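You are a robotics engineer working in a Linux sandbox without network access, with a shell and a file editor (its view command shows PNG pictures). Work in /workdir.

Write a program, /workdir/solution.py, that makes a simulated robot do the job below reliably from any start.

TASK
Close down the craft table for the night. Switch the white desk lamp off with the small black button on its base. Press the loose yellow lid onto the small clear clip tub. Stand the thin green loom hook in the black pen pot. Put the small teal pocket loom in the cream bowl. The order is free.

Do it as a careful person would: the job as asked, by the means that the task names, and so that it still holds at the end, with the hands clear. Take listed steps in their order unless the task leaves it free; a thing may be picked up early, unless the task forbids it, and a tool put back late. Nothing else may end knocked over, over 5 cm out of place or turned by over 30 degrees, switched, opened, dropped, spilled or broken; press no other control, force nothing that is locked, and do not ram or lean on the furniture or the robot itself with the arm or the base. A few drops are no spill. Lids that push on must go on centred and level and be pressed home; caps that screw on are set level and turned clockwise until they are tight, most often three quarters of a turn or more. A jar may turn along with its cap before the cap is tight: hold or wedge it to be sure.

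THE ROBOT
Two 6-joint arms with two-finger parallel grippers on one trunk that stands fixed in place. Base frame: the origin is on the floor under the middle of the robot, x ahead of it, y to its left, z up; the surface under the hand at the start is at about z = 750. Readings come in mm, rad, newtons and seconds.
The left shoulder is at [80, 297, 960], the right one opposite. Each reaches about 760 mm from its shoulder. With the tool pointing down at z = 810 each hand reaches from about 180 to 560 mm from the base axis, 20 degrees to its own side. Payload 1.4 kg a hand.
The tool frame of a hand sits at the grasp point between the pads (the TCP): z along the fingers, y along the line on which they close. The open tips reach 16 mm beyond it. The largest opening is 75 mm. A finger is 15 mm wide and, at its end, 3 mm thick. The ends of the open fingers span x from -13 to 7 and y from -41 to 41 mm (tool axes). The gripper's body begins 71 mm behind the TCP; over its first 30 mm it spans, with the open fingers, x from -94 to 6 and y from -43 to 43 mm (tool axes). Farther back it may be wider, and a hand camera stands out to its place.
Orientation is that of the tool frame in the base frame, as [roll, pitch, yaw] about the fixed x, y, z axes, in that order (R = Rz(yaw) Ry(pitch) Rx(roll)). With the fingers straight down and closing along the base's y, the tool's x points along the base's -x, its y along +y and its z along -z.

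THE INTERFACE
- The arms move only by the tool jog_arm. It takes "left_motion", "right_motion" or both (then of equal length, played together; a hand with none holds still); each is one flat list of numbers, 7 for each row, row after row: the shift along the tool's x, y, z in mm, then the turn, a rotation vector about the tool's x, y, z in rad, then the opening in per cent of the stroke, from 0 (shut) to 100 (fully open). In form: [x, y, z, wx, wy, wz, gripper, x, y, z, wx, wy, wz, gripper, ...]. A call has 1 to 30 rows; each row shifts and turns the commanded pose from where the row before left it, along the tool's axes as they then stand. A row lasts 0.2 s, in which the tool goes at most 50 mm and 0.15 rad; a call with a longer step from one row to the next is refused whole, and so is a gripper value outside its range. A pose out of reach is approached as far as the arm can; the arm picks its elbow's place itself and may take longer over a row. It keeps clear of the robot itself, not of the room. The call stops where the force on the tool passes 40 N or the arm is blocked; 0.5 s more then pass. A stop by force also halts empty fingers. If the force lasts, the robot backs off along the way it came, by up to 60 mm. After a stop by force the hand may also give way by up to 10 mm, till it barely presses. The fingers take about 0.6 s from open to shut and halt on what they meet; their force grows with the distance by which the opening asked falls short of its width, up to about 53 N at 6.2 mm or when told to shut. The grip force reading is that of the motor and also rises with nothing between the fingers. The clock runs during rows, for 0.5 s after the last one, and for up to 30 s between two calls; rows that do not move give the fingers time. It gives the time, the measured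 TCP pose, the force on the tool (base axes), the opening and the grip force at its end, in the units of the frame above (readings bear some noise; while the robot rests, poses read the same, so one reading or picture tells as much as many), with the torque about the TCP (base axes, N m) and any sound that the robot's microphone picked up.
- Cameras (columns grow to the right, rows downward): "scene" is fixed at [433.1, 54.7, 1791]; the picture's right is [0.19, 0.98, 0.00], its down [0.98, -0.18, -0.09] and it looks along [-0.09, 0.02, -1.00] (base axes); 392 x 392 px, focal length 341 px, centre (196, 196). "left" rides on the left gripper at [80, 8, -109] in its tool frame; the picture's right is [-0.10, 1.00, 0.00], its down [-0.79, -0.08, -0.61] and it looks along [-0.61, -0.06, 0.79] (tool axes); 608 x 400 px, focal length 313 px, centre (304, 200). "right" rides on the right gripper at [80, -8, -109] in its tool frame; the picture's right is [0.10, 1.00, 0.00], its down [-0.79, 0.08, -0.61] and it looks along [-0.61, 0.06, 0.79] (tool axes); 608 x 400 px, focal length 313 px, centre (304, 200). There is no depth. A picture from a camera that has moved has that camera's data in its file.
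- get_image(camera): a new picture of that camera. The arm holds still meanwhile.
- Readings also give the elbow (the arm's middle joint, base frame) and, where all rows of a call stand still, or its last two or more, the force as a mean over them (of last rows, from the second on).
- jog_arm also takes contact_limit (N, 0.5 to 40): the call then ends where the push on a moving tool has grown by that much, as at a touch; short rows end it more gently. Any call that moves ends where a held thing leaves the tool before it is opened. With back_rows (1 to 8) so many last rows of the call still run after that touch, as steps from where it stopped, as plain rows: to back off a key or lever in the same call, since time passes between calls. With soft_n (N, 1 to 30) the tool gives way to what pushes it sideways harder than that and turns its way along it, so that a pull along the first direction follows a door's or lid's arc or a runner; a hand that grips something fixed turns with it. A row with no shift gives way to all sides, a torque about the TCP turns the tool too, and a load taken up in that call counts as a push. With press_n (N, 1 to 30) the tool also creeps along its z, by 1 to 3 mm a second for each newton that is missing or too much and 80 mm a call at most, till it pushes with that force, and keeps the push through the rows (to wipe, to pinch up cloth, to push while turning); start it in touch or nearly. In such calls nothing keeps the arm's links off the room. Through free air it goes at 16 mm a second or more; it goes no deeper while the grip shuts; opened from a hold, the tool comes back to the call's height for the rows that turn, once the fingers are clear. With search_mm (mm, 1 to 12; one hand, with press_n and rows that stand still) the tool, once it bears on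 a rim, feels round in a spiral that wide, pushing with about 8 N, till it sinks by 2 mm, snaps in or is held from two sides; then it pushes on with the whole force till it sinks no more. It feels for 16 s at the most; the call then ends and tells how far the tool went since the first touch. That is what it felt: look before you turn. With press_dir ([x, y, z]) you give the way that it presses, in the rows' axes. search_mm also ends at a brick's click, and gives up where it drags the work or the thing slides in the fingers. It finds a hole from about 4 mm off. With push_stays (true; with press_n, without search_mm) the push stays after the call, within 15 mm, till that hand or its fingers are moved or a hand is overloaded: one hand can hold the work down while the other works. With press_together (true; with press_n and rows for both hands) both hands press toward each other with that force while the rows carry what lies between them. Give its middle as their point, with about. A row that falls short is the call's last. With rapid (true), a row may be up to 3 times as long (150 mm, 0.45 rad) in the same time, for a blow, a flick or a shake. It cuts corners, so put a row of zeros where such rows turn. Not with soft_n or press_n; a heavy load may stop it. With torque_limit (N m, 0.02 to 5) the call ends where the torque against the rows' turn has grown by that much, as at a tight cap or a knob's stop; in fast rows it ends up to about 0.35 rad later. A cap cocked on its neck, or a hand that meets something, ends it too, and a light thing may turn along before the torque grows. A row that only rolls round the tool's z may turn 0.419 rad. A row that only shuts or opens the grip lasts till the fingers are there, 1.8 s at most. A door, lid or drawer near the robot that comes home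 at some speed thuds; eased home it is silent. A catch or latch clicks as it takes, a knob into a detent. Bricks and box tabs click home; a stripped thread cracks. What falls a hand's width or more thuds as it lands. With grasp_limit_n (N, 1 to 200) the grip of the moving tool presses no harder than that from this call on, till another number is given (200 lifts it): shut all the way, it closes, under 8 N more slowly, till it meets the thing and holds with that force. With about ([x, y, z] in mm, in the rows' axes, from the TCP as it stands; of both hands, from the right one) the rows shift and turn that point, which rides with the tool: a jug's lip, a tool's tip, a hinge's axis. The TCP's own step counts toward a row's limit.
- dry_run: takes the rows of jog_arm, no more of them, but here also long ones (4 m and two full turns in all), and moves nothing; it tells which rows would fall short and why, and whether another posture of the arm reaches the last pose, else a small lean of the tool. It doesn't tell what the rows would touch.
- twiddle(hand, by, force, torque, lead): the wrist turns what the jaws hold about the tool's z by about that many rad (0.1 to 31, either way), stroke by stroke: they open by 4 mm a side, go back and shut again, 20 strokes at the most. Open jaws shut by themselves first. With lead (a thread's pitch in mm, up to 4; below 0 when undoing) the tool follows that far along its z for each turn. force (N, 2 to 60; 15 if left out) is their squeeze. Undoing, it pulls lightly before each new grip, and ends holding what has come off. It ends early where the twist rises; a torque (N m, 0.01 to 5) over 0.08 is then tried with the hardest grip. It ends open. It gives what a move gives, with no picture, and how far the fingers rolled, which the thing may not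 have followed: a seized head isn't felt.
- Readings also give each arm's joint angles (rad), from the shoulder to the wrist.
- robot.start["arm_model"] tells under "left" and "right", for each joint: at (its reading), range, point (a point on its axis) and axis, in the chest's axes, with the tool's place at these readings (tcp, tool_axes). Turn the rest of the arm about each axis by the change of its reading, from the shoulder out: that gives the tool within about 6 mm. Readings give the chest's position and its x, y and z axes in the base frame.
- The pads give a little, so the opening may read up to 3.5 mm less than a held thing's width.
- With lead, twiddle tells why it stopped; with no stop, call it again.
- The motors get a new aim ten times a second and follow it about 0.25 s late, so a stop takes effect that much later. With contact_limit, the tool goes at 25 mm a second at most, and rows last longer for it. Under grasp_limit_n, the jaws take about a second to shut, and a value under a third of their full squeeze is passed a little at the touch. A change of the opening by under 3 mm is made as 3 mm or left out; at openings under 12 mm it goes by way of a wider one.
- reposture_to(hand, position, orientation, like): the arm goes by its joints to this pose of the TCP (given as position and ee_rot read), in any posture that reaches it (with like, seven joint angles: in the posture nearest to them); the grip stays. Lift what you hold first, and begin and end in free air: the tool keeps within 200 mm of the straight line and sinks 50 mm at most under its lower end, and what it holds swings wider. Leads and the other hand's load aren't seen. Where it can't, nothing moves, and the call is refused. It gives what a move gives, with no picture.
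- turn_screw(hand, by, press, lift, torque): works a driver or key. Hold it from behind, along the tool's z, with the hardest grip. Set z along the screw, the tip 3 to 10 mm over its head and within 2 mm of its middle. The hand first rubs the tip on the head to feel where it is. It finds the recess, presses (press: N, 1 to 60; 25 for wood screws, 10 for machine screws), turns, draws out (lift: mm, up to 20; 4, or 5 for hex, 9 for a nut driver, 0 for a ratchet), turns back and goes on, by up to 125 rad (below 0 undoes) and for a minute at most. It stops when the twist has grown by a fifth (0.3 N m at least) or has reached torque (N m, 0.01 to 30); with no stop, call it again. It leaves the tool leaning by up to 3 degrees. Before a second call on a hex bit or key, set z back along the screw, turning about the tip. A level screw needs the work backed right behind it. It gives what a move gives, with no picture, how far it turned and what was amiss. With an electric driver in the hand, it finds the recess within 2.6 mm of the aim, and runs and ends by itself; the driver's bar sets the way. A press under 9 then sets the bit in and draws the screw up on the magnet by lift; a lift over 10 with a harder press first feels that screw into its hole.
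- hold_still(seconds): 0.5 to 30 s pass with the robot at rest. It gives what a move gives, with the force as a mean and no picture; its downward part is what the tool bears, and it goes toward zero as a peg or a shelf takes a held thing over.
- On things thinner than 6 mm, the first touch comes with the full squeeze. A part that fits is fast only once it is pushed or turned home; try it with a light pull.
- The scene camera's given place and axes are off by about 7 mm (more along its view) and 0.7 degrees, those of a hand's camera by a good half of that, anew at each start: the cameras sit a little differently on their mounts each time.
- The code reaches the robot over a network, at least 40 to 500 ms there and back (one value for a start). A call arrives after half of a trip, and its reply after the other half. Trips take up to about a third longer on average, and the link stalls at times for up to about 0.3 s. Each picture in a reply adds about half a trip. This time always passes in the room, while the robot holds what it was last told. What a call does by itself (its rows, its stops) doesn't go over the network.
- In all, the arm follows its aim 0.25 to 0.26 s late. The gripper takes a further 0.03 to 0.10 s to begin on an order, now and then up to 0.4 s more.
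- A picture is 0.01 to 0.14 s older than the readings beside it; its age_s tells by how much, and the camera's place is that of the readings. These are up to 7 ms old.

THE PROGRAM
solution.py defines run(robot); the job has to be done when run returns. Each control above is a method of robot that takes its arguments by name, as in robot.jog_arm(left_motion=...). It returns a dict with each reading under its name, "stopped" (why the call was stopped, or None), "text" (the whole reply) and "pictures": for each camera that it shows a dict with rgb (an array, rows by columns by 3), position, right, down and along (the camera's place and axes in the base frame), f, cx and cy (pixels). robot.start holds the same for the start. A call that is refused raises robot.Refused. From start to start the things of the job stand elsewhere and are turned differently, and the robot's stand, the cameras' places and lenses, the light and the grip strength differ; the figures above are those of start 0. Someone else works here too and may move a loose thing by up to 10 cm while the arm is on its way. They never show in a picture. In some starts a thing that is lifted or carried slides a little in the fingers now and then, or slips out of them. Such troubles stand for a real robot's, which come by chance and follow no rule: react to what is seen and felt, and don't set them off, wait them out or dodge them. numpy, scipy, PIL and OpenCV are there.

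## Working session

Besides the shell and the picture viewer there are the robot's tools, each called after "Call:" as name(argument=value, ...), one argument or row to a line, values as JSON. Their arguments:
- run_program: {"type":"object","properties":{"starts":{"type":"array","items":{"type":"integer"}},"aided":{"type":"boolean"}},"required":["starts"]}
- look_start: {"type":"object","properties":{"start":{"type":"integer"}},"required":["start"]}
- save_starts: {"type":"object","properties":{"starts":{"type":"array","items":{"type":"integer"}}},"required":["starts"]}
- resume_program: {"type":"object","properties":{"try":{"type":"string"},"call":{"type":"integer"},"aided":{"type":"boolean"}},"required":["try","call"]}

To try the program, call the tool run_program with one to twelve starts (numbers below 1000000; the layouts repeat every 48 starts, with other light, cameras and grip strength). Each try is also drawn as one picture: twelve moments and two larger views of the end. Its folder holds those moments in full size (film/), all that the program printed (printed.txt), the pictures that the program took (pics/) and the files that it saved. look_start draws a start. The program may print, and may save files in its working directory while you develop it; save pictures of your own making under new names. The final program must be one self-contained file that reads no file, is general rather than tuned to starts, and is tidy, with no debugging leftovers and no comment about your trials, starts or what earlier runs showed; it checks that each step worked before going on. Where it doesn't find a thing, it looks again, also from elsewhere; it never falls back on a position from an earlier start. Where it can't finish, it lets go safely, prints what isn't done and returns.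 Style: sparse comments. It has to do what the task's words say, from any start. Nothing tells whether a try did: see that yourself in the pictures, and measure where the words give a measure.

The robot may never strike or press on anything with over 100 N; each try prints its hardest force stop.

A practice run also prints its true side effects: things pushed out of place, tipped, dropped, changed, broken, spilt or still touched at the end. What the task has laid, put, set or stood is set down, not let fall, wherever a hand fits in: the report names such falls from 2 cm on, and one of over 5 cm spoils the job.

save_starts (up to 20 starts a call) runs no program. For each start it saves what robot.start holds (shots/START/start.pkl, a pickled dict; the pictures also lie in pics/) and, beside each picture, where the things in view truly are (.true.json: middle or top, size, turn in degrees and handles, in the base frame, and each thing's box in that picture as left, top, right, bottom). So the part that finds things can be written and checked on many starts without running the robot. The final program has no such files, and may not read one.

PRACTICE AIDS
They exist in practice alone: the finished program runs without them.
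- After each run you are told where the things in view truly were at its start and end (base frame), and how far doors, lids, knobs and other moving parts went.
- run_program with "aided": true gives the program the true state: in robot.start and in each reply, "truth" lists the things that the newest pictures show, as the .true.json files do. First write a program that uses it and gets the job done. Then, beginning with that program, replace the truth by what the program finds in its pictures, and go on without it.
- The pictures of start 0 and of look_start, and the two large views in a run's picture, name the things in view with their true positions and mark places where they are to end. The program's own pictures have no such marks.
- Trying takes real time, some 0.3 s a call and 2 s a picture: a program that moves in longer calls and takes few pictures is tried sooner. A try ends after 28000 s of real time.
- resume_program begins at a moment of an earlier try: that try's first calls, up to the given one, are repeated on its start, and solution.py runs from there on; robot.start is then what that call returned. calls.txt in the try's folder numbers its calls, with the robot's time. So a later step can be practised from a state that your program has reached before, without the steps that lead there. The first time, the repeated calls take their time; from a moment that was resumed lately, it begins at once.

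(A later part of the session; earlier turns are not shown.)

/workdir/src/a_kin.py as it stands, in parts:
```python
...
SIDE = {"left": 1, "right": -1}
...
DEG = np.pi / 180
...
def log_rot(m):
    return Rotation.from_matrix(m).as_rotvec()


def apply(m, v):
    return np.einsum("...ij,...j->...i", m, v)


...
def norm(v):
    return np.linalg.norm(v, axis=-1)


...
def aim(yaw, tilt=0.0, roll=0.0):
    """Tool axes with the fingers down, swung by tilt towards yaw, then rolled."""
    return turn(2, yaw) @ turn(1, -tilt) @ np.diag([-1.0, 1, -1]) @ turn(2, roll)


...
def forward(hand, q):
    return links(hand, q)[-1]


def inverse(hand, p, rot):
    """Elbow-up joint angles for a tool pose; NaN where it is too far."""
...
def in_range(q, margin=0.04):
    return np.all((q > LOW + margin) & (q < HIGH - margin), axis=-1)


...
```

```bash
cd /workdir && cat src/b_calib.py && cat dev/base.py && cat dev/t3.py
```

```text
# ---------------------------------------------------------------- calibration

FINGER_TIP = np.array([5.5, 39.5, 15.0])


class ArmModel:
    """Where a hand and its camera truly are for given joint readings."""

    # joint zeros, sag, play, base shift, base lean, camera shift, camera turn
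    SIGMA = np.r_[[3 * DEG] * 6, [0.4 * DEG] * 3, [0.08 * DEG] * 6, [15.0] * 3, [0.5 * DEG] * 2,
                  [5.0] * 3, [0.5 * DEG] * 3]

    def __init__(self, hand, start):
        self.hand = hand
        rot = Rotation.from_euler("xyz", start[hand + "_ee_rot"]).as_matrix()
        place, axes = camera_pose(start["pictures"][hand])
        self.mount = rot.T @ (place - start[hand + "_position"]), rot.T @ axes
        self.theta = np.zeros(len(self.SIGMA))
        self.tips = []

    @staticmethod
    def bend(q, sense, theta):
        fore = q[..., 1] + q[..., 2] - np.pi / 2
        wrist = np.cos(fore + q[..., 3]) * (0.55 + 0.45 * np.sin(q[..., 4]))
        elbow = 0.3 * wrist + np.cos(fore - 0.24)
        lift = 0.4 * elbow + 0.7 * np.sin(q[..., 1])
        sag = theta[..., 6:9] * np.stack([lift, elbow, wrist], axis=-1)
        return theta[..., :6] + sag @ np.eye(6)[1:4] - theta[..., 9:15] * sense

    def base(self, theta):
        return shoulder(self.hand) + theta[..., 15:18], turn(0, theta[..., 18]) @ turn(1, theta[..., 19])

    def tool(self, q, sense=0.0, theta=None):
        theta = self.theta if theta is None else theta
        p, rot = forward(self.hand, q + self.bend(q, sense, theta))
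        origin, lean = self.base(theta)
        return origin + apply(lean, p - shoulder(self.hand)), lean @ rot

    def eye(self, theta=None):
        """The camera's place and axes in the tool frame."""
        theta = self.theta if theta is None else theta
        twist = turn(0, theta[..., 23]) @ turn(1, theta[..., 24]) @ turn(2, theta[..., 25])
        return self.mount[0] + theta[..., 20:23], twist @ self.mount[1]

    def camera(self, q, sense=0.0, theta=None):
        (p, rot), (place, axes) = self.tool(q, sense, theta), self.eye(theta)
        return p + apply(rot, place), rot @ axes

    def joints(self, p, rot, sense=0.0):
        """The readings at which the tool truly has this pose."""
        origin, lean = self.base(self.theta)
        true = inverse(self.hand, shoulder(self.hand) + (p - origin) @ lean, lean.T @ rot)
        return true - self.bend(true - self.theta[:6], sense, self.theta)

    def tip_misfit(self, theta):
        place, axes = self.eye(theta)
        out = [np.zeros(theta.shape[:-1] + (0,))]
        for tip, ray in self.tips:
            seen = apply(np.swapaxes(axes, -1, -2), tip - place)
            out.append((seen[..., :2] / seen[..., 2:] - ray[:2]) / 0.0015)
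        return np.concatenate(out, axis=-1)


def camera_pose(picture):
    axes = np.array([picture["right"], picture["down"], picture["along"]]).T
    return np.array(picture["position"], float), Rotation.from_matrix(axes).as_matrix()


class View:
    """One picture with the pose of its camera."""

    def __init__(self, picture, hand=None, q=None, sense=None):
        self.rgb, self.hand, self.q, self.sense = picture["rgb"], hand, q, sense
        self.f, self.centre = picture["f"], np.array([picture["cx"], picture["cy"]]) - 0.5
        self.place, self.axes = camera_pose(picture)
        self.size = self.rgb.shape[1::-1]
        self.free = np.ones(self.rgb.shape[:2], np.uint8)
        self.slack = np.zeros(6)
        self.ties = 0

    def project(self, points):
        local = (points - self.place) @ self.axes
        return local[..., :2] / np.maximum(local[..., 2:], 1.0) * self.f + self.centre

    def local_rays(self, pixels):
        flat = (pixels - self.centre) / self.f
        return np.concatenate([flat, np.ones_like(flat[..., :1])], axis=-1)

    def rays(self, pixels):
        return self.local_rays(pixels) @ self.axes.T

    def on_plane(self, pixels, z):
        rays = self.rays(pixels)
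        return self.place + rays * (z - self.place[2]) / np.minimum(rays[..., 2:], -0.02)

    def sees(self, points):
        return sample(self.free, self.project(points)) > 0.5

    def hide(self, points, grow):
        hull = cv2.convexHull(np.clip(self.project(points), -5000, 5000).astype(np.int32))
        cv2.fillConvexPoly(self.free, hull, 0)
        cv2.polylines(self.free, [hull], True, 0, 2 * grow)

    def from_above(self, image, box, step, z=TABLE):
        """The image laid onto a level plane (columns along x, rows along y), and where it counts."""
        x0, y0, x1, y1 = box
        size = int((x1 - x0) / step), int((y1 - y0) / step)
        lens = np.array([[self.f, 0, self.centre[0]], [0, self.f, self.centre[1]], [0, 0, 1]])
        warp = lens @ self.axes.T @ np.c_[np.eye(3)[:, :2] * step, [x0, y0, z] - self.place]
        flags = cv2.INTER_LINEAR | cv2.WARP_INVERSE_MAP
        flat = cv2.warpPerspective(image, warp, size, flags=flags, borderMode=cv2.BORDER_REPLICATE)
        valid = cv2.warpPerspective(self.free, warp, size, flags=cv2.WARP_INVERSE_MAP) > 0
        depth = warp[2, 0] * np.arange(size[0]) + warp[2, 1] * np.arange(size[1])[:, None] + warp[2, 2]
        return flat, valid & (depth > 20), depth

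    def grain(self, box):
        """Band-passed top view of the bare table."""
        soft = blur(self.rgb, 2.0)
        colour = soft / (soft.sum(axis=2, keepdims=True) + 30)
        usual = np.median(colour[::6, ::6][self.free[::6, ::6] > 0], axis=0)
        tinted = (norm(colour - usual) > 0.04).astype(np.float32)
        gray = np.log(blur(self.rgb.mean(axis=2), np.clip(130 / (self.place[2] - TABLE), 0.3, 1.2)) + 10)
        flat, valid, depth = self.from_above(np.dstack([gray, tinted]), box, 1.0)
        band = blur(flat[..., 0], 1.2) - blur(flat[..., 0], 5.0)
        bad = ~valid | (flat[..., 1] > 0.5) | (np.abs(band) > 0.055) | (depth > 480)
        good = cv2.dilate(bad.astype(np.uint8), np.ones((9, 9), np.uint8)) == 0
        return band * good, good


def blur(image, sigma):
    return cv2.GaussianBlur(image.astype(np.float32), (0, 0), float(sigma))


def sample(image, pixels):
    """Bilinear values at pixels; 0 outside the image."""
    at = np.nan_to_num(np.clip(pixels, -9, 9999)).reshape(1, -1, 2).astype(np.float32)
    parts = [cv2.remap(np.asarray(image, np.float32), at[:, i:i + 30000], None, cv2.INTER_LINEAR)[0]
             for i in range(0, at.shape[1], 30000)]
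    return np.concatenate(parts).reshape(pixels.shape[:-1] + image.shape[2:])


def vertex(a, b, c):
    """Offset of the top of a parabola through three values."""
    return 0.5 * (a - c) / np.minimum(a - 2 * b + c, -1e-9)


def match_grain(first, second, reach, half=20):
    """Pairs of places at which two top views show the same patch of table."""
    (a, good_a), (b, good_b) = first, second
    cover = cv2.blur((good_a & good_b).astype(np.float32), (2 * half, 2 * half))
    edge = half + reach
    spots = np.argwhere(cover[edge:-edge:12, edge:-edge:12] > 0.8) * 12 + edge
    pairs = []
    for y, x in spots[np.linspace(0, len(spots) - 1, min(len(spots), 70)).astype(int)]:
        window = b[y - edge:y + edge + 1, x - edge:x + edge + 1]
        fit = cv2.matchTemplate(window, a[y - half:y + half + 1, x - half:x + half + 1], cv2.TM_CCORR_NORMED)
        j, i = np.unravel_index(fit[1:-1, 1:-1].argmax(), (2 * reach - 1,) * 2)
        if fit[j + 1, i + 1] > 0.33 and fit[j + 1, i + 1] >= fit[j:j + 3, i:i + 3].max():
            dx, dy = i + vertex(*fit[j + 1, i:i + 3]), j + vertex(*fit[j:j + 3, i + 1])
            pairs.append([x, y, x + dx + 1 - reach, y + dy + 1 - reach])
    if len(pairs) < 10:
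        return None
    pairs = np.array(pairs, np.float32)
    warp, agree = cv2.estimateAffine2D(pairs[:, :2].copy(), pairs[:, 2:].copy(), ransacReprojThreshold=1.5)
    if warp is None or agree.sum() < 9 or np.abs(warp[:, :2] - np.eye(2)).max() > 0.2:
        return None
    pairs = pairs[agree[:, 0] > 0]
    return pairs if norm(np.ptp(pairs[:, :2], axis=0)) > 55 else None


def find_tip(gray, guess):
    """Pixel of the end of a finger that points up in the picture."""
    x0, y0 = int(guess[0]) - 28, int(guess[1]) - 32
    big = cv2.resize(gray[y0:y0 + 72, x0:x0 + 56], None, fx=4, fy=4, interpolation=cv2.INTER_CUBIC)
    dark, lit = np.percentile(big[-40:], 15), np.median(big[:60])
    for _ in range(2):
        count, labels = cv2.connectedComponents((big < (dark + lit) / 2).astype(np.uint8))
        if count < 2:
            return None
        ys, xs = np.nonzero(labels == 1 + np.bincount(labels[-1], minlength=count)[1:].argmax())
        top = ys.min()
        x = int(xs[ys < top + 8].mean())
        if not (16 <= top < 250 and 12 <= x < 212):
            return None
        dark, lit = big[top + 16:top + 28, x - 6:x + 6].mean(), np.median(big[top - 16:top - 8, x - 12:x + 12])
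    cap = xs[ys < top + 10]
    if lit < 1.3 * dark or not 16 < np.ptp(cap) < 48:
        return None
    top = np.mean([ys[xs == int(cap.mean()) + d].min() for d in range(-3, 4)])
    return np.array([x0 + (cap.mean() + 0.5) / 4, y0 + top / 4]) - 0.5


class Survey:
    """All hand pictures, tied together by the table's grain, and the arm models that fit them."""

    SLACK = 0.1 * DEG
    BOX = np.array([140, -700, 900, 700])

    def __init__(self, start):
        self.models = {hand: ArmModel(hand, start) for hand in HANDS}
        self.views, self.ties = [], []
        self.grid = np.array([[x, y, TABLE] for x in range(150, 900, 20) for y in range(-690, 700, 20)])

    def footprint(self, view):
        return view.sees(self.grid) & ((self.grid - view.place) @ view.axes[:, 2] < 480)

    def add(self, view):
        view.cover = self.footprint(view)
        self.views.append(view)
        if self.tie(len(self.views) - 1):
            self.adjust()

    def tie(self, i):
        view = self.views[i]
        if view.cover.sum() < 12:
            return False
        seen = self.grid[view.cover, :2]
        box = np.r_[seen.min(axis=0) - 70, seen.max(axis=0) + 70]
        own, found = view.grain(box), False
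        done = {a + b - i for a, b, _, _ in self.ties if i in (a, b)} | {i}
        for hand, wanted in ((view.hand, 4), (OTHER[view.hand], 2)):
            shared = [((v.cover & view.cover).sum(), j) for j, v in enumerate(self.views)
                      if v.hand == hand and j not in done]
            known = sum({self.views[a].hand, self.views[b].hand} == {hand, view.hand} for a, b, _, _ in self.ties)
            for cells, j in sorted(shared, reverse=True)[:wanted]:
                other = self.views[j]
                pairs = match_grain(own, other.grain(box), 14 if known > 8 else 48) if cells >= 12 else None
                if pairs is not None:
                    a, b = (np.c_[pairs[:, k:k + 2] + box[:2], np.full(len(pairs), TABLE)] for k in (0, 2))
                    self.ties.append((i, j, view.local_rays(view.project(a)), other.local_rays(other.project(b))))
                    view.ties, other.ties, found = view.ties + 1, other.ties + 1, True
        return found

    def retie(self):
        """Match everything anew, now that the pictures are nearly in place."""
        for i, view in enumerate(self.views):
            view.cover = self.footprint(view)
            kept = [tie for tie in self.ties if tie[0] != i]
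            for _, j, _, _ in (tie for tie in self.ties if tie[0] == i):
                view.ties, self.views[j].ties = view.ties - 1, self.views[j].ties - 1
            self.ties = kept
            self.tie(i)
        self.adjust()

    def find_fingers(self, hand):
        """Pin the camera to the open fingers, which stand still in all its pictures."""
        model, views = self.models[hand], [v for v in self.views if v.hand == hand]
        gray = np.percentile([v.rgb.mean(axis=2) for v in views], 60, axis=0).astype(np.float32)
        place, axes = model.eye()
        model.tips = []
        for tip in FINGER_TIP * [1, -1, 1], FINGER_TIP:
            local = (tip - place) @ axes
            pixel = find_tip(gray, local[:2] / local[2] * views[0].f + views[0].centre)
            if pixel is not None:
                model.tips.append((tip, views[0].local_rays(pixel)))

    def place_views(self):
        """Set the camera poses; give their derivatives by model terms and joint slack."""
        terms = len(ArmModel.SIGMA)
        slope = np.zeros((6 * len(self.views), 2 * terms + 6 * len(self.views)))
        nudge = 1e-3 * np.r_[np.zeros((1, terms + 6)), np.diag(np.r_[ArmModel.SIGMA, [self.SLACK] * 6])]
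        for i, view in enumerate(self.views):
            model, first = self.models[view.hand], HANDS.index(view.hand) * terms
            place, axes = model.camera(view.q + view.slack + nudge[:, terms:], view.sense, model.theta + nudge[:, :terms])
            view.place, view.axes = place[0], axes[0]
            change = 1e3 * np.hstack([place[1:] - place[0], log_rot(axes[1:] @ axes[0].T)]).T
            slope[6 * i:6 * i + 6, first:first + terms] = change[:, :terms]
            slope[6 * i:6 * i + 6, 2 * terms + 6 * i:2 * terms + 6 * i + 6] = change[:, terms:]
        return slope

    def tie_terms(self, i, j, rays_a, rays_b):
        """Misfit of matched rays on the table and its derivative by both camera poses."""
        spots, slopes, heights = [], [], []
        for view, rays in (self.views[i], rays_a), (self.views[j], rays_b):
            rays, height = rays @ view.axes.T, view.place[2] - TABLE
            arm = rays * (-height / rays[:, 2:])
            drop = np.eye(3)[:2] - (arm[:, :2] / arm[:, 2:])[:, :, None] * UP
            spots.append(view.place[:2] + arm[:, :2])
            slopes.append(np.concatenate([drop, np.cross(arm[:, None], drop)], axis=2))
            heights.append(height)
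        misfit, slope = spots[0] - spots[1], np.concatenate([slopes[0], -slopes[1]], axis=2)
        slope[:, :, [2, 8]] -= misfit[:, :, None] / sum(heights)
        sigma = 0.0014 * sum(heights)
        return misfit / sigma, slope / sigma

    def adjust(self):
        terms, models = len(ArmModel.SIGMA), [self.models[hand] for hand in HANDS]
        for sweep in range(8):
            slope = self.place_views()
            normal, pull = np.zeros((len(slope),) * 2), np.zeros(len(slope))
            for i, j, rays_a, rays_b in self.ties:
                misfit, change = self.tie_terms(i, j, rays_a, rays_b)
                weight = 1 / (1 + (misfit ** 2).sum(axis=1) / (1 + 100 * 0.3 ** sweep))
                rows = np.r_[6 * i:6 * i + 6, 6 * j:6 * j + 6]
                weighted = (change * weight[:, None, None]).reshape(-1, 12).T
                normal[np.ix_(rows, rows)] += weighted @ change.reshape(-1, 12)
                pull[rows] += weighted @ misfit.ravel()
            state = np.concatenate([m.theta / m.SIGMA for m in models] + [v.slack / self.SLACK for v in self.views])
            normal, pull = slope.T @ normal @ slope + np.eye(len(state)), slope.T @ pull + state
            for k, model in enumerate(models):
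                misfit = model.tip_misfit(model.theta + 1e-3 * np.r_[np.zeros((1, terms)), np.diag(model.SIGMA)])
                change, own = 1e3 * (misfit[1:] - misfit[0]), slice(k * terms, (k + 1) * terms)
                normal[own, own] += change @ change.T
                pull[own] += change @ misfit[0]
            step = np.linalg.solve(normal, pull)
            for k, model in enumerate(models):
                model.theta = model.theta - step[k * terms:(k + 1) * terms] * model.SIGMA
            for view, part in zip(self.views, step[2 * terms:].reshape(-1, 6)):
                view.slack = view.slack - part * self.SLACK
        self.place_views()

import numpy as np, pickle, time
from scipy.spatial.transform import Rotation as Rot
def rv(v): return Rot.from_rotvec(v).as_matrix()
def rpy(e): return Rot.from_euler('xyz',e).as_matrix()
def logR(R): return Rot.from_matrix(R).as_rotvec()
def rx(a): c,s=np.cos(a),np.sin(a); return np.array([[1,0,0],[0,c,-s],[0,s,c]])
def ry(a): c,s=np.cos(a),np.sin(a); return np.array([[c,0,s],[0,1,0],[-s,0,c]])
def rz(a): c,s=np.cos(a),np.sin(a); return np.array([[c,-s,0],[s,c,0],[0,0,1]])
DOWN=np.diag([-1.,1,-1])
R0=np.array([[0,0,1.],[0,1,0],[-1,0,0]])
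SG={'left':1,'right':-1}
JI=[0,1,3,4,5,6]
LO=np.array([-2.583,-1.536,0.035,-1.536,0.035,-2.059]);HI=np.array([3.019,2.059,3.054,1.536,3.107,2.059])
def fk(h,q):
    s=SG[h];A=rz(-s*q[0]);p=np.array([60,300*s,960.])+A@[20,0,0]
    R=A@ry(q[1]);p=p+R@[0,0,264]
    R=R@ry(q[2]-np.pi/2);p=p+R@[245,0,60]
    R=R@ry(q[3]);p=p+R@[74,0,0]
    R=R@rz(s*(q[4]-np.pi/2))@rx(-s*q[5])@R0
    return p+R@[44,0,166.4],R
def ik(h,p,R):
    s=SG[h];W=p-R@[44,0,166.4]-np.array([60,300*s,960.]);az=np.arctan2(W[1],W[0])
    M=rz(-az)@R@R0.T
    pitch=np.arctan2(-M[2,0],M[0,0]);yaw=np.arcsin(np.clip(M[1,0],-1,1));roll=np.arctan2(-M[1,2],M[1,1])
    x=np.hypot(W[0],W[1])-20-74*np.cos(pitch);z=W[2]+74*np.sin(pitch)
    l1,l2=264,np.hypot(245,60);c=(x*x+z*z-l1*l1-l2*l2)/(2*l1*l2)
    if abs(c)>1: return None
    e=np.arccos(c);q2=np.arctan2(x,z)-np.arctan2(l2*np.sin(e),l1+l2*np.cos(e));q3=e+np.arctan2(60,245)
    q=np.array([-s*az,q2,q3,pitch-q2-q3+np.pi/2,s*yaw+np.pi/2,-s*roll])
    return q
def okq(q,m=0.03): return q is not None and np.all(q>LO+m) and np.all(q<HI-m)
def ori(yaw=0,tilt=0,roll=0):
    return rz(np.radians(yaw))@ry(-np.radians(tilt))@DOWN@rz(np.radians(roll))
class Arm:
    def __init__(s,robot,h):
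        s.r=robot;s.h=h;s.last=robot.start
        s.p=np.array(robot.start[h+'_position']);s.R=rpy(robot.start[h+'_ee_rot']);s.g=100
    def rows(s,p,R,g,step=40,turn=0.13,rest=0):
        n=int(max(1,np.ceil(np.linalg.norm(p-s.p)/step),np.ceil(np.linalg.norm(logR(s.R.T@R))/turn)))
        w=logR(s.R.T@R)/n;d=(p-s.p)/n;Rc=s.R;o=[];pc=s.p
        for i in range(n):
            o+=[*(Rc.T@d),*w,g];Rc=Rc@rv(w);pc=pc+d
            if not okq(ik(s.h,pc,Rc),0.01): return None
        o+=[0,0,0,0,0,0,g]*rest
        return [float(x) for x in o]
    def go(s,p,R=None,g=None,step=40,turn=0.13,rest=0,**k):
        p=np.array(p,float);R=s.R if R is None else R;g=s.g if g is None else g
        rows=s.rows(p,R,g,step,turn,rest)
        if rows is None: print('no ik',p); return None
        r=s.r.jog_arm(**{s.h+'_motion':rows},**k)
        s.p,s.R,s.g,s.last=p,R,g,r
        print('%s t=%.1f go'%(s.h,r['time_s']),p.round(1),'err',(np.array(r[s.h+'_position'])-p).round(1),np.degrees(logR(rpy(r[s.h+'_ee_rot'])@R.T)).round(1),'F',r[s.h+'_force'],'op',r[s.h+'_opening'],r['stopped'],[l for l in r['text'].split('\n') if 'reach' in l or 'sound' in l or 'heard' in l])
        return r
import sys,pickle,time
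exec(open('src/a_kin.py').read()+open('src/b_calib.py').read())
from scipy.optimize import least_squares
np.set_printoptions(precision=2,suppress=True,linewidth=190)
# free poses, then fit richer models
for run in sys.argv[1:]:
    S=pickle.load(open(run+'/S.pkl','rb'));Survey.SLACK=0.5*DEG;S.adjust()
    for h in HANDS:
        V=[v for v in S.views if v.hand==h];m=S.models[h]
        Q=np.array([v.q for v in V]);Se=np.array([v.sense for v in V]);C=np.array([v.place for v in V]);A=np.array([v.axes for v in V])
        for name in('','scale','len','len gain','len tanh','len axes'):
            def res(x):
                th=x[:26]*m.SIGMA;e=x[26:]
                q=Q+m.bend(Q,Se,th)
                if 'gain' in name: q=q+(Q-Q.mean(0))*e[5:11]*0.02
                if 'tanh' in name: q[:,3]+=e[5]*0.5*DEG*np.tanh(np.cos(Q[:,1]+Q[:,2]-np.pi/2+Q[:,3]+e[6]*0.1)/0.05)
                Ls=links(h,q);p,R=Ls[-1]
                if 'len' in name: p=p+3*(e[1]*Ls[0][1][:,:,2]+e[2]*Ls[1][1][:,:,0]+e[3]*Ls[2][1][:,:,0]+e[4]*turn(2,-SIDE[h]*q[:,0])[:,:,0])
                if 'axes' in name:
                    for k in range(3):
                        d=exp_rot(DEG*(e[5+2*k]*Ls[k][1][:,:,0]+e[6+2*k]*Ls[k][1][:,:,2]));p=Ls[k][0]+apply(d,p-Ls[k][0]);R=d@R
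                o,l=m.base(th);p=o+apply(l,p-shoulder(h));R=l@R;c,a=m.eye(th);c=p+apply(R,c)
                sc=1+(e[0]*0.02 if 'scale' in name else 0)
                return np.r_[(c-((C-[450,0,750])*sc+[450,0,750])).ravel()/.5,log_rot(R@a@A.transpose(0,2,1)).ravel()/(.07*DEG),x]
            s=least_squares(res,np.r_[m.theta/m.SIGMA,np.zeros(11)]);n=len(V)*3
            print(run[-7:],h[0],'%-9s'%name,'%.0f'%(2*s.cost),(s.fun[:n].reshape(-1,3)*.5).std(0),(s.fun[n:2*n].reshape(-1,3)*.07).std(0),s.x[26:])
```

```bash
cd /workdir && cat dev/t1.py dev/t2.py dev/tab.py dev/show.py dev/mont.py; cat solution.py | tail -40; ls runs/004_start0 runs/004_start0/pics | head -70
```

```text
import sys,pickle,time
exec(open('src/a_kin.py').read()+open('src/b_calib.py').read())
sys.path.insert(0,'dev'); from tex import fmask
np.set_printoptions(precision=2,suppress=True,linewidth=190)
for run in sys.argv[1:]:
    L=pickle.load(open(run+'/log.pkl','rb'));S=Survey(L[0]);t=time.time();prev={}
    for r in L[1:]:
        if 'h' not in r: continue
        h=r['h'];m=r['move'];q=inverse(h,np.array(m[h+'_position']),Rotation.from_euler('xyz',m[h+'_ee_rot']).as_matrix())
        s=np.zeros(6) if h not in prev else np.clip(prev[h][1]+(q-prev[h][0])/0.002,-1,1);prev[h]=q,s
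        v=View(r['pictures'][h],h,q,s);v.free=(fmask(h)>0).astype(np.uint8);v.place,v.axes=S.models[h].camera(q,s);S.add(v)
    print(time.time()-t,[v.ties for v in S.views]);S.retie();print(time.time()-t,[v.ties for v in S.views])
    B=pickle.load(open(run+'/ba.pkl','rb'))
    def rep():
        A=np.array([v.place for v in S.views]);T=np.array([b['C'] for b in B]);M,_=cv2.estimateAffinePartial2D(A[:,:2].copy(),T[:,:2].copy(),ransacReprojThreshold=50)
        print('scale',np.hypot(*M[:,0]),'yaw',np.degrees(np.arctan2(M[1,0],M[0,0])),'shift',(T-A).mean(0),'res',(A[:,:2]@M[:,:2].T+M[:,2]-T[:,:2]).std(0),(A-T)[:,2].std())
        print('slack',np.degrees(np.array([v.slack for v in S.views]).std(0)),'mis',np.median(np.concatenate([norm(S.tie_terms(*t)[0]) for t in S.ties])))
    rep()
    for h in HANDS:
        m=S.models[h];th=m.theta;print(h,np.degrees(th[:6]),np.degrees(th[6:9]),np.degrees(th[9:15]),th[15:18],np.degrees(th[18:20]),th[20:23],np.degrees(th[23:]))
        S.find_fingers(h);c,Rc=m.eye();r=[Rc@t[1] for t in m.tips]
        k=np.linalg.lstsq(np.c_[-r[0],r[1]],[0,79,0],rcond=None)[0];a,b=c+k[0]*r[0],c+k[1]*r[1];print('   tip',(a+b)/2,b-a)
    S.adjust();rep()
import sys,pickle,time
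exec(open('src/a_kin.py').read()+open('src/b_calib.py').read())
sys.path.insert(0,'dev'); from tex import fmask
np.set_printoptions(precision=2,suppress=True,linewidth=190)
for run in sys.argv[1:]:
    L=pickle.load(open(run+'/log.pkl','rb'));S=Survey(L[0]);t=time.time();prev={}
    for r in L[1:]:
        if 'h' not in r: continue
        h=r['h'];m=r['move'];q=inverse(h,np.array(m[h+'_position']),Rotation.from_euler('xyz',m[h+'_ee_rot']).as_matrix())
        s=np.zeros(6) if h not in prev else np.clip(prev[h][1]+(q-prev[h][0])/0.002,-1,1);prev[h]=q,s
        v=View(r['pictures'][h],h,q,s);v.free=(fmask(h)>0).astype(np.uint8);v.place,v.axes=S.models[h].camera(q,s);S.add(v)
    pickle.dump(S,open(run+'/S.pkl','wb'))
import json,pickle,numpy as np
def truth(s):
    T={}
    pens=[]
    for c in ['scene','left','right']:
        for t in json.load(open(f'shots/{s}/pics/000_{c}.true.json'))['things']:
            if 'centre' not in t: continue
            if t['name'] in('pen','pencil','marker pen'):
                if t['centre'] not in [p['centre'] for p in pens]: pens.append(t)
            else: T.setdefault(t['name'],t)
    T['pens']=pens
    return T
if __name__=='__main__':
  for s in range(36):
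    T=truth(s); d=pickle.load(open(f'shots/{s}/start.pkl','rb'))
    o=f'{s:2d} '
    for n in ['desk lamp switch','clip tub','lid','spare loom hook','pen pot','pocket loom','sorting bowl']:
        t=T.get(n)
        if t is None: o+=' '*14+'-|'; continue
        o+='%4d %4d %3d'%tuple(t['centre'])+(' %4d'%t['yaw'] if n in('spare loom hook','pocket loom') else '')+'|'
    o+=' '.join(k for k in T if k not in ['desk lamp switch','clip tub','lid','spare loom hook','pen pot','pocket loom','sorting bowl','pens'])
    print(o,len(T['pens']))
  for s in range(36):
    T=truth(s); d=pickle.load(open(f'shots/{s}/start.pkl','rb'))
    p=d['pictures']
    print(s,d['left_position'],d['right_position'],p['scene']['position'],p['scene']['f'],p['scene']['rgb'].shape,p['left']['f'],p['left']['rgb'].shape,d['chest position'],[T[n]['size'] for n in ['clip tub','lid','spare loom hook','pen pot','pocket loom','sorting bowl'] if n in T] if s%6==0 else '')
import sys,cv2,glob,numpy as np
sys.path.insert(0,'/workdir/dev')
from mont import mont
def show(files,sc=1,cols=3,out='/workdir/dev/m.png'):
    ims=[]
    for f in files:
        im=cv2.imread(f)
        if im.shape[:2]!=(400,608):
            c=np.zeros((400,608,3),np.uint8); k=min(400/im.shape[0],608/im.shape[1]); im=cv2.resize(im,None,fx=k,fy=k,interpolation=cv2.INTER_AREA); c[:im.shape[0],:im.shape[1]]=im[:400,:608]; im=c
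        im=cv2.resize(im,None,fx=sc,fy=sc,interpolation=cv2.INTER_AREA if sc<1 else cv2.INTER_CUBIC)
        cv2.putText(im,f.split('/')[-1][:-4],(3,14),0,0.5,(0,255,255),1); ims.append(im)
    cv2.imwrite(out,mont(ims,cols))
if __name__=='__main__':
    show(sys.argv[3:],float(sys.argv[1]),int(sys.argv[2]))
import pickle,sys,numpy as np,cv2
def mont(ims,cols):
    while len(ims)%cols: ims.append(np.zeros_like(ims[0]))
    return np.vstack([np.hstack(ims[i:i+cols]) for i in range(0,len(ims),cols)])
if __name__=='__main__':
    cam=sys.argv[1]; a,b=int(sys.argv[2]),int(sys.argv[3]); sc=float(sys.argv[4]); cols=int(sys.argv[5])
    ims=[]
    for s in range(a,b):
        d=pickle.load(open(f'shots/{s}/start.pkl','rb'))
        im=cv2.resize(d['pictures'][cam]['rgb'][:,:,::-1].copy(),None,fx=sc,fy=sc,interpolation=cv2.INTER_CUBIC)
        cv2.putText(im,str(s),(5,20),0,0.7,(0,0,255),2)
        ims.append(im)
    cv2.imwrite('dev/m.png',mont(ims,cols))
    if abs(c)>1: return None
    e=np.arccos(c);q2=np.arctan2(x,z)-np.arctan2(l2*np.sin(e),l1+l2*np.cos(e));q3=e+np.arctan2(60,245)
    q=np.array([-s*az,q2,q3,pitch-q2-q3+np.pi/2,s*yaw+np.pi/2,-s*roll])
    return q
def okq(q,m=0.03): return q is not None and np.all(q>LO+m) and np.all(q<HI-m)
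def ori(yaw=0,tilt=0,roll=0):
    return rz(np.radians(yaw))@ry(-np.radians(tilt))@DOWN@rz(np.radians(roll))
class Arm:
    def __init__(s,robot,h):
        s.r=robot;s.h=h;s.last=robot.start
        s.p=np.array(robot.start[h+'_position']);s.R=rpy(robot.start[h+'_ee_rot']);s.g=100
    def rows(s,p,R,g,step=40,turn=0.13,rest=0):
        n=int(max(1,np.ceil(np.linalg.norm(p-s.p)/step),np.ceil(np.linalg.norm(logR(s.R.T@R))/turn)))
        w=logR(s.R.T@R)/n;d=(p-s.p)/n;Rc=s.R;o=[];pc=s.p
        for i in range(n):
            o+=[*(Rc.T@d),*w,g];Rc=Rc@rv(w);pc=pc+d
            if not okq(ik(s.h,pc,Rc),0.01): return None
        o+=[0,0,0,0,0,0,g]*rest
        return [float(x) for x in o]
    def go(s,p,R=None,g=None,step=40,turn=0.13,rest=0,**k):
        p=np.array(p,float);R=s.R if R is None else R;g=s.g if g is None else g
        rows=s.rows(p,R,g,step,turn,rest)
        if rows is None: print('no ik',p); return None
        r=s.r.jog_arm(**{s.h+'_motion':rows},**k)
        s.p,s.R,s.g,s.last=p,R,g,r
        print('%s t=%.1f go'%(s.h,r['time_s']),p.round(1),'err',(np.array(r[s.h+'_position'])-p).round(1),np.degrees(logR(rpy(r[s.h+'_ee_rot'])@R.T)).round(1),'F',r[s.h+'_force'],'op',r[s.h+'_opening'],r['stopped'],[l for l in r['text'].split('\n') if 'reach' in l or 'sound' in l or 'heard' in l])
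        return r
def run(robot):
    log=[robot.start]
    L=Arm(robot,'left');Rr=Arm(robot,'right')
    def shot(a):
        r=robot.get_image(camera=a.h)
        r['cmd']=(a.p.copy(),a.R.copy()); r['move']=a.last; r['h']=a.h; log.append(r)
    Rr.go([260,-420,990],ori(-20,10))
    for p,y,t,ro in [([400,250,970],0,0,0),([480,250,950],0,10,0),([480,180,950],-20,10,0),([470,150,920],-20,0,-40),([450,250,900],0,-10,0),([450,250,850],0,0,0),([450,250,850],0,0,50),([450,250,850],0,0,-60),([520,250,820],0,0,0),([540,200,860],-10,25,0),([600,180,860],-10,35,0),([620,150,860],-15,45,0),([460,200,830],-20,0,0),([340,250,850],0,0,0),([340,250,850],0,30,0),([340,250,850],0,-20,0),([330,250,970],0,0,0),([400,100,980],-35,10,0),([440,30,950],-35,15,0),([400,250,970],0,0,0),([300,350,970],10,0,0)]:
        if L.go(p,ori(y,t,ro),rest=2): shot(L)
    log.append(robot.get_image(camera='scene'))
    for p,y,t,ro in [([400,-200,970],10,0,0),([400,-50,970],35,5,0),([450,0,950],35,15,0),([480,60,920],40,25,0),([450,0,870],35,10,0),([450,0,870],35,10,40),([450,0,870],35,10,-40),([420,-80,850],30,0,0),([500,-50,850],30,15,0),([600,50,870],30,45,0),([500,-200,900],10,10,0),([400,-200,970],10,0,0)]:
        if Rr.go(p,ori(y,t,ro),rest=2): shot(Rr)
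    pickle.dump(log,open('log.pkl','wb'))
runs/004_start0:
S.pkl
ba.pkl
calls.txt
film
film.png
log.pkl
pics
printed.txt
solution.py

runs/004_start0/pics:
000_left.json
000_left.png
000_right.json
000_right.png
000_scene.json
000_scene.png
003_left.json
003_left.png
006_left.json
006_left.png
008_left.json
008_left.png
010_left.json
010_left.png
013_left.json
013_left.png
015_left.json
015_left.png
017_left.json
017_left.png
020_left.json
020_left.png
022_left.json
022_left.png
025_left.json
025_left.png
027_left.json
027_left.png
029_left.json
029_left.png
032_left.json
032_left.png
034_left.json
034_left.png
036_left.json
036_left.png
039_left.json
039_left.png
041_left.json
041_left.png
043_left.json
043_left.png
046_left.json
046_left.png
048_left.json
048_left.png
050_left.json
050_left.png
051_scene.json
051_scene.png
053_right.json
053_right.png
056_right.json
056_right.png
058_right.json
058_right.png
060_right.json
060_right.png
```

View /workdir/start0/pics/000_scene.png

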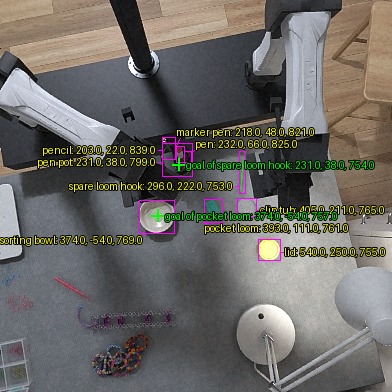

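```bash
cd /workdir && python3 dev/show.py 0.8 3 runs/004_start0/pics/{000_left,006_left,015_left,027_left,034_left,043_left,053_right,056_right,060_right}.png && python3 dev/tab.py | head -36 | cut -c1-125
```

```text
 0  720  183 772| 405  211 765| 540  250 755| 296  222 753  163| 231   38 799| 393  111 761 -169| 374  -54 769| 6
 1  720  133 772| 432  327 765| 540  200 755| 244  306 753 -166| 358  -38 799| 369   69 761  -33| 336 -151 769| 6
 2  770  133 772| 477  178 765| 590  200 755| 355  303 753  -95| 341   30 799| 358  128 761  -53| 382 -152 769|band drawer 6
 3  720   34 772| 330  194 765|              -| 206   19 753   91| 326   14 799| 458   22 761   -9| 249 -147 769|C-clip 6
 4  768  392 772| 551  231 765| 594  311 755| 308  131 753  169| 537 -105 799| 623  165 761 -132|              -| 6
 5  720  134 772| 461   95 765| 540  200 755| 251  245 753   74| 297  -16 799| 371  126 761  -58| 363 -209 769| 6
 6  720   83 772| 350  110 765|              -| 240  103 753   51| 226  -80 799| 485   19 761  -46|              -|C-clip 5
 7  745 -344 772| 658  -60 765|              -| 450  -30 753  -36| 255 -108 799| 542 -155 761   88| 396  -91 769|band drawer 
 8  770 -117 772| 505  114 765| 590  -50 755| 329  -16 753    4| 256 -162 799| 441 -195 761 -116| 364 -438 769|band drawer 6
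 9  670  134 772| 294  331 765|              -| 242  212 753 -162|              -| 339   63 761   82|              -|C-clip 6
10  720  134 772| 477  306 765| 540  200 755| 272  263 753  139| 344   92 799| 468   72 761   87| 404 -154 769|desk lamp 6
11  720  133 772| 447  286 765| 540  200 755| 269  200 753  161| 262   77 799| 441   89 761  141| 340 -189 769|desk lamp 6
12  720   83 772| 417  111 765| 540  150 755| 369  189 753  179| 291   60 799| 384   34 761  177| 413 -107 769| 6
13  720   83 772| 435  146 765| 540  150 755| 234  129 753 -118| 245 -121 799| 374   31 761  173| 465 -170 769| 6
14  720   83 772| 384  131 765| 540  150 755| 236  131 753 -120| 214 -101 799| 457   51 761 -177| 351 -212 769|C-clip 5
15  670   83 772| 376  134 765|              -| 227  279 753  -11| 256  -20 799| 394   38 761 -143|              -|C-clip 6
16  670  133 772| 400  348 765|              -| 284  254 753 -157| 250   71 799| 351   64 761 -128|              -|loom hook 
17  768  391 772| 402  273 765|              -| 401  149 753  -30|              -| 713   67 761  160|              -|C-clip 5
18  639 -450 772| 407 -233 765|              -| 479  -21 753   91| 322 -164 799| 381 -347 761 -141| 206 -470 769|C-clip peg l
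19  770  -17 772| 471   21 765| 590   50 755| 315  170 753   -1| 240  -72 799| 375 -166 761   83| 362 -341 769| 6
20  720  134 772| 353  263 765|              -| 238  254 753  141| 277    6 799| 409   35 761 -112|              -|C-clip 6
21  770  133 772| 467  204 765| 590  200 755| 395  311 753   40| 252   98 799| 527   54 761   96| 398 -140 769| 6
22  720  133 772| 358  313 765|              -| 313  196 753 -108| 221    2 799| 423  142 761  114| 464 -135 769|C-clip 5
23  720  133 772| 424  226 765| 540  200 755| 234  318 753   15| 276   93 799| 389  112 761  146| 350  -93 769| 6
24  720  183 772| 401  374 765|              -| 219  363 753  -18| 258  157 799| 430  186 761  -21|              -|kitchen sc
25  770  134 772| 362  253 765|              -| 418   77 753  143| 254   -6 799| 508   83 761   99| 346 -171 769|C-clip 6
26  720  133 772| 372  270 765| 540  200 755| 325  154 753  117| 217   80 799| 444  132 761   67| 232  -95 769| 6
27  770  184 772| 488  369 765| 590  250 755| 286  207 753  -76| 276    3 799| 396   26 761  138| 377 -137 769| 6
28  720  133 772| 466  347 765| 540  200 755| 244  260 753   66| 219  -40 799| 384  106 761  -39| 411 -117 769|desk lamp 6
29  770  133 772| 483  356 765| 590  200 755| 315  185 753  143| 279  -36 799| 431  129 761 -112| 390 -200 769| 6
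30  720  134 772| 468  314 765| 540  200 755| 239  208 753 -148| 286   75 799| 340  -40 761   31|              -|kitchen scal
31  768  392 772| 382  325 765|              -| 401   94 753   78| 479  -21 799| 623  155 761  101|              -|box lid gi
32  720  133 772| 406  270 765|              -| 328  185 753 -159| 229   57 799| 483  131 761    0|              -|kitchen sc
33               -| 657   22 765|              -| 457  171 753  -99| 344   37 799| 575 -122 761 -141|              -|loom hoo
34  720  133 772| 444  248 765| 540  200 755| 334  274 753   98| 306  119 799| 429  -39 761  113| 306 -160 769| 6
35               -| 618  130 765|              -| 474  267 753 -125| 415   26 799| 532  -46 761  -97|              -|loom hooException ignored on flushing sys.stdout:
BrokenPipeError: [Errno 32] Broken pipe
```

View /workdir/dev/m.png

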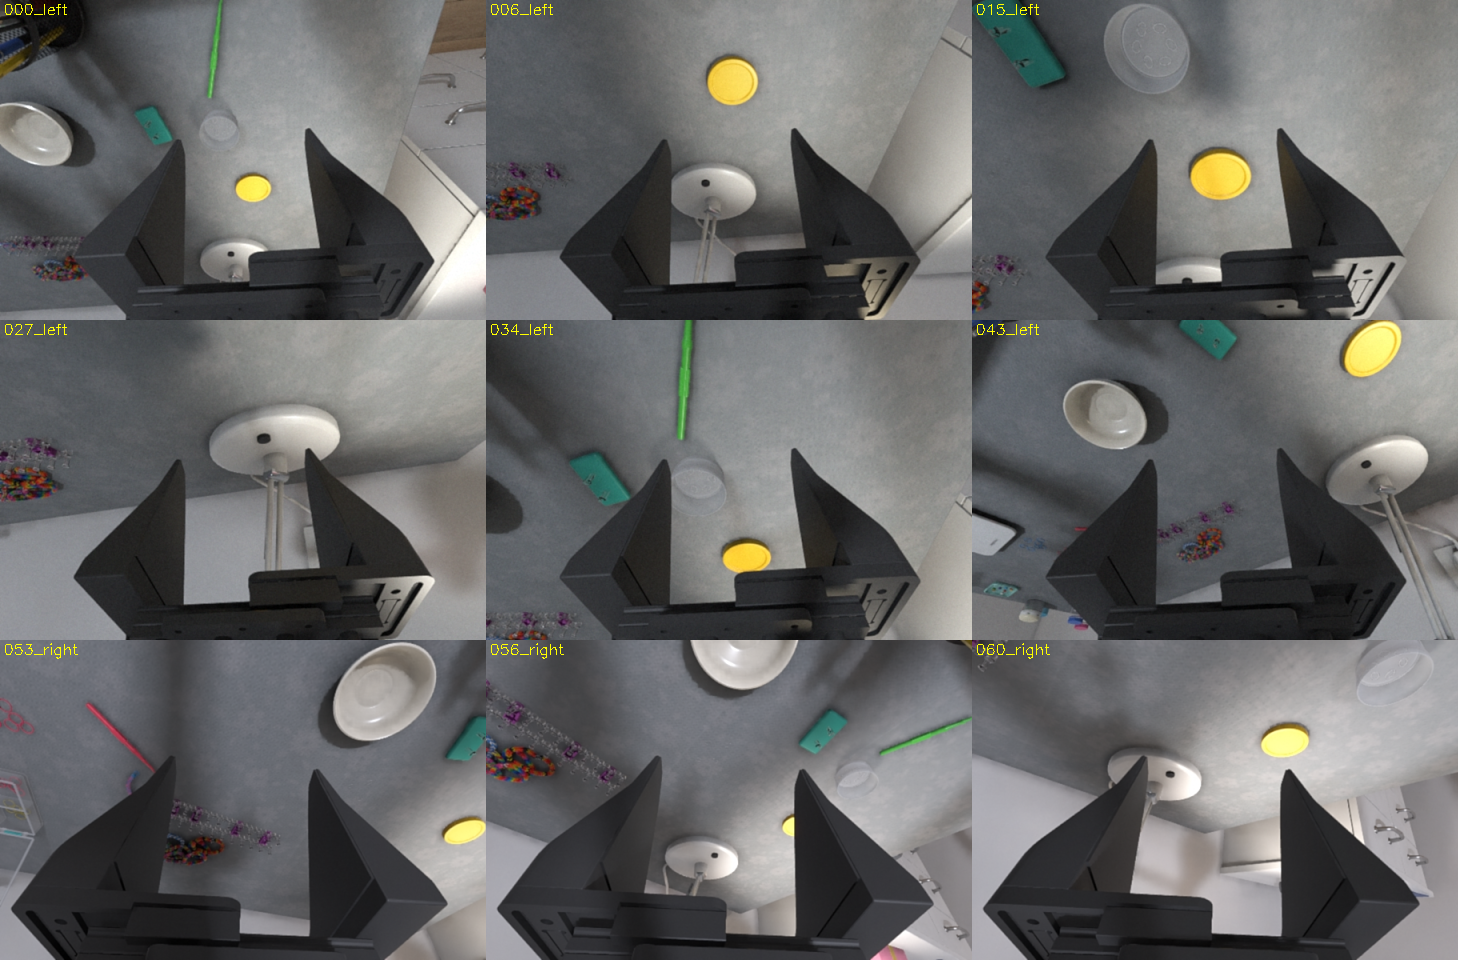

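```bash
cd /workdir && cat > dev/x1.py <<'EOF'

import pickle
LAG = np.array([3, 11, 7, 5, 6, 6]) * 1e-3
np.set_printoptions(precision=1, suppress=True, linewidth=200)
LOG=[]
class Arm:
    def __init__(self, robot, hand):
        self.robot, self.hand = robot, hand
        self.q = self.joints_of(robot.start)
        self.sense, self.drag, self.grip = np.zeros(6), np.zeros(6), 100.0
        self.reply=robot.start
    def joints_of(self, reply):
        return inverse(self.hand, np.array(reply[self.hand + "_position"]), Rotation.from_euler("xyz", reply[self.hand + "_ee_rot"]).as_matrix())
    def send(self, path, grip=None, rest=0, **options):
        self.grip = self.grip if grip is None else grip
        aims, last = [self.q + LAG * self.drag], self.q
        for q in path:
            self.drag = np.clip(self.drag + (q - last) / 0.0004, -1, 1)
            self.sense = np.clip(self.sense + (q - last) / 0.002, -1, 1)
            aims.append(q + LAG * self.drag); last = q
        p, rot = forward(self.hand, np.array(aims + [aims[-1]] * rest))
        back = np.swapaxes(rot[:-1], 1, 2)
        rows = np.c_[apply(back, p[1:] - p[:-1]), log_rot(back @ rot[1:]), np.full(len(back), self.grip)]
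        for i in range(0,len(rows),30):
            r = self.reply = self.robot.jog_arm(**{self.hand + "_motion": rows[i:i+30].ravel().tolist()}, **options)
        self.q = self.joints_of(r)
        self.sense = np.clip(self.sense + (self.q - last) / 0.002, -1, 1) if norm(self.q-last)<0.002 else self.sense
        LOG.append(dict(kind='move',h=self.hand,q=self.q,want=last,drag=self.drag,sense=self.sense,rows=rows,opt=options,r={k:v for k,v in r.items() if k!='truth'}))
        extra=[l for l in r['text'].split('\n') if l and not l.startswith(('left_','right_','time_s','chest'))]
        if extra or r['stopped']: print('   >>',r['stopped'],extra)
    def between(self,a,b,step=35):
        t=np.linspace(0,1,41)[:,None];p,R=forward(self.hand,a+(b-a)*t)
        n=int(np.ceil(1.5*max(norm(np.diff(p,axis=0)).sum()/step,norm(log_rot(R[1:]@R[:-1].transpose(0,2,1))).sum()/0.11,0.1)))
        t=np.linspace(0,1,n+1)[1:,None];t=t*t*(3-2*t)
        return a+(b-a)*t
    def go(self,q,**k):
        assert in_range(q,0.0),q
        self.send(self.between(self.q,q),**k)
    def err(self,q):
        (a,A),(b,B)=forward(self.hand,self.q),forward(self.hand,q);return np.r_[a-b,log_rot(A@B.T)*1e3]
    def settle(self,q,n=3):
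        o='%s %s'%(self.hand[0],(self.q-q)*1e3)
        for _ in range(n):
            e=q-self.q
            self.send([self.q+e*(np.abs(e)>0.0005)])
            o+=' %s'%((self.q-q)*1e3)
        print(o,self.err(q)[:3])
    def shot(self):
        r=self.robot.get_image(camera=self.hand)
        LOG.append(dict(kind='shot',h=self.hand,q=self.q,sense=self.sense,pic=r['pictures'][self.hand],r={k:v for k,v in self.reply.items() if k!='truth'}))
def pose(h,p,yaw,tilt,roll=0): return inverse(h,np.array(p,float),aim(yaw*DEG,tilt*DEG,roll*DEG))
def run(robot):
    LOG.append(robot.start)
    try: body(robot)
    finally: pickle.dump(LOG,open('log.pkl','wb'))
EOF
cat > dev/x1b.py <<'EOF'
def body(robot):
    L,R=Arm(robot,'left'),Arm(robot,'right')
    for a in R,L:
        s=SIDE[a.hand]
        for p,y,t,ro in [([330,150,975],-30,5,0),([380,220,975],-15,15,45),([330,260,975],-5,-10,-45),([400,280,975],-5,25,0),([330,330,890],0,0,0),([420,330,900],0,20,-40),([400,330,880],0,0,40)]:
            q=pose(a.hand,[p[0],p[1]*s,p[2]],y*s,t,ro*s);a.go(q)
            if p[2]<950: a.settle(q)
            a.shot()
    for g in 60,30,0,100:
        L.send([L.q],grip=g);L.shot()
    R.go(pose('right',[400,-250,980],10,10))
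    L.go(pose('left',[380,130,960],-25,0))
    robot.get_image(camera='scene')
    for p,y,t,ro in [([340,-60,1000],75,65,0),([340,-60,1050],75,85,0)]:
        q=pose('right',p,y,t,ro);R.go(q);R.shot()
    for ro in 50,100,-50,-100:
        L.go(pose('left',[380,130,960],-25,0,ro));R.reply=L.reply;R.shot()
    L.go(pose('left',[380,130,960],-25,0,25),grip=0);R.reply=L.reply;R.shot()
    L.go(pose('left',[380,130,960],-25,0,-65),grip=0);R.reply=L.reply;R.shot()
    L.go(pose('left',[380,230,980],-10,10,0),grip=100);R.reply=L.reply;R.shot()
    for p,y,t,ro in [([270,-60,1020],100,60,0),([250,-100,1000],110,40,0)]:
        q=pose('right',p,y,t,ro)
        if in_range(q): R.go(q);R.shot()
        else: print('no',q)
EOF
cat src/a_kin.py src/b_calib.py dev/x1.py dev/x1b.py > solution.py
python3 - <<'EOF'
exec(open('/workdir/solution.py').read())
np.set_printoptions(precision=2)
for p,y,t,ro in [([340,-60,1000],75,65,0),([340,-60,1050],75,85,0),([270,-60,1020],100,60,0),([250,-100,1000],110,40,0)]: q=pose('right',p,y,t,ro);print(q,in_range(q))
for ro in 50,100,-50,-100: q=pose('left',[380,130,960],-25,0,ro);print(q,in_range(q))
for p,y,t,ro in [([330,150,975],-30,5,0),([380,220,975],-15,15,45),([330,260,975],-5,-10,-45),([400,280,975],-5,25,0),([330,330,890],0,0,0),([420,330,900],0,20,-40),([400,330,880],0,0,40)]: q=pose('left',p,y,t,ro);print(q,in_range(q))
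EOF
```

```text
[ 0.43 -0.2   2.27  0.13  0.8  -0.47] True
[ 0.34 -0.29  2.48 -0.47  0.6  -0.13] True
[ 0.48 -0.17  2.04  0.8   0.6  -1.01] True
[ 0.55 -0.12  1.91  1.19  0.89 -1.31] True
[ 0.57  0.48  1.31  1.35  1.57 -0.74] True
[ 0.61  0.34  1.51  1.3   1.57 -1.57] True
[0.4  0.46 1.33 1.35 1.57 0.83] True
[0.37 0.32 1.53 1.29 1.57 1.68] True
[ 0.51  0.23  1.58  1.25  1.57 -0.02] True
[ 0.34  0.1   1.74  1.04  1.59 -0.71] True
[0.04 0.28 1.56 1.48 1.58 0.74] True
[ 0.06  0.03  1.83  0.85  1.56 -0.03] True
[-0.1   0.22  1.94  0.98  1.57 -0.1 ] True
[-0.17  0.21  1.92  0.66  1.51  0.54] True
[-0.    0.45  1.68  1.02  1.57 -0.7 ] True
```

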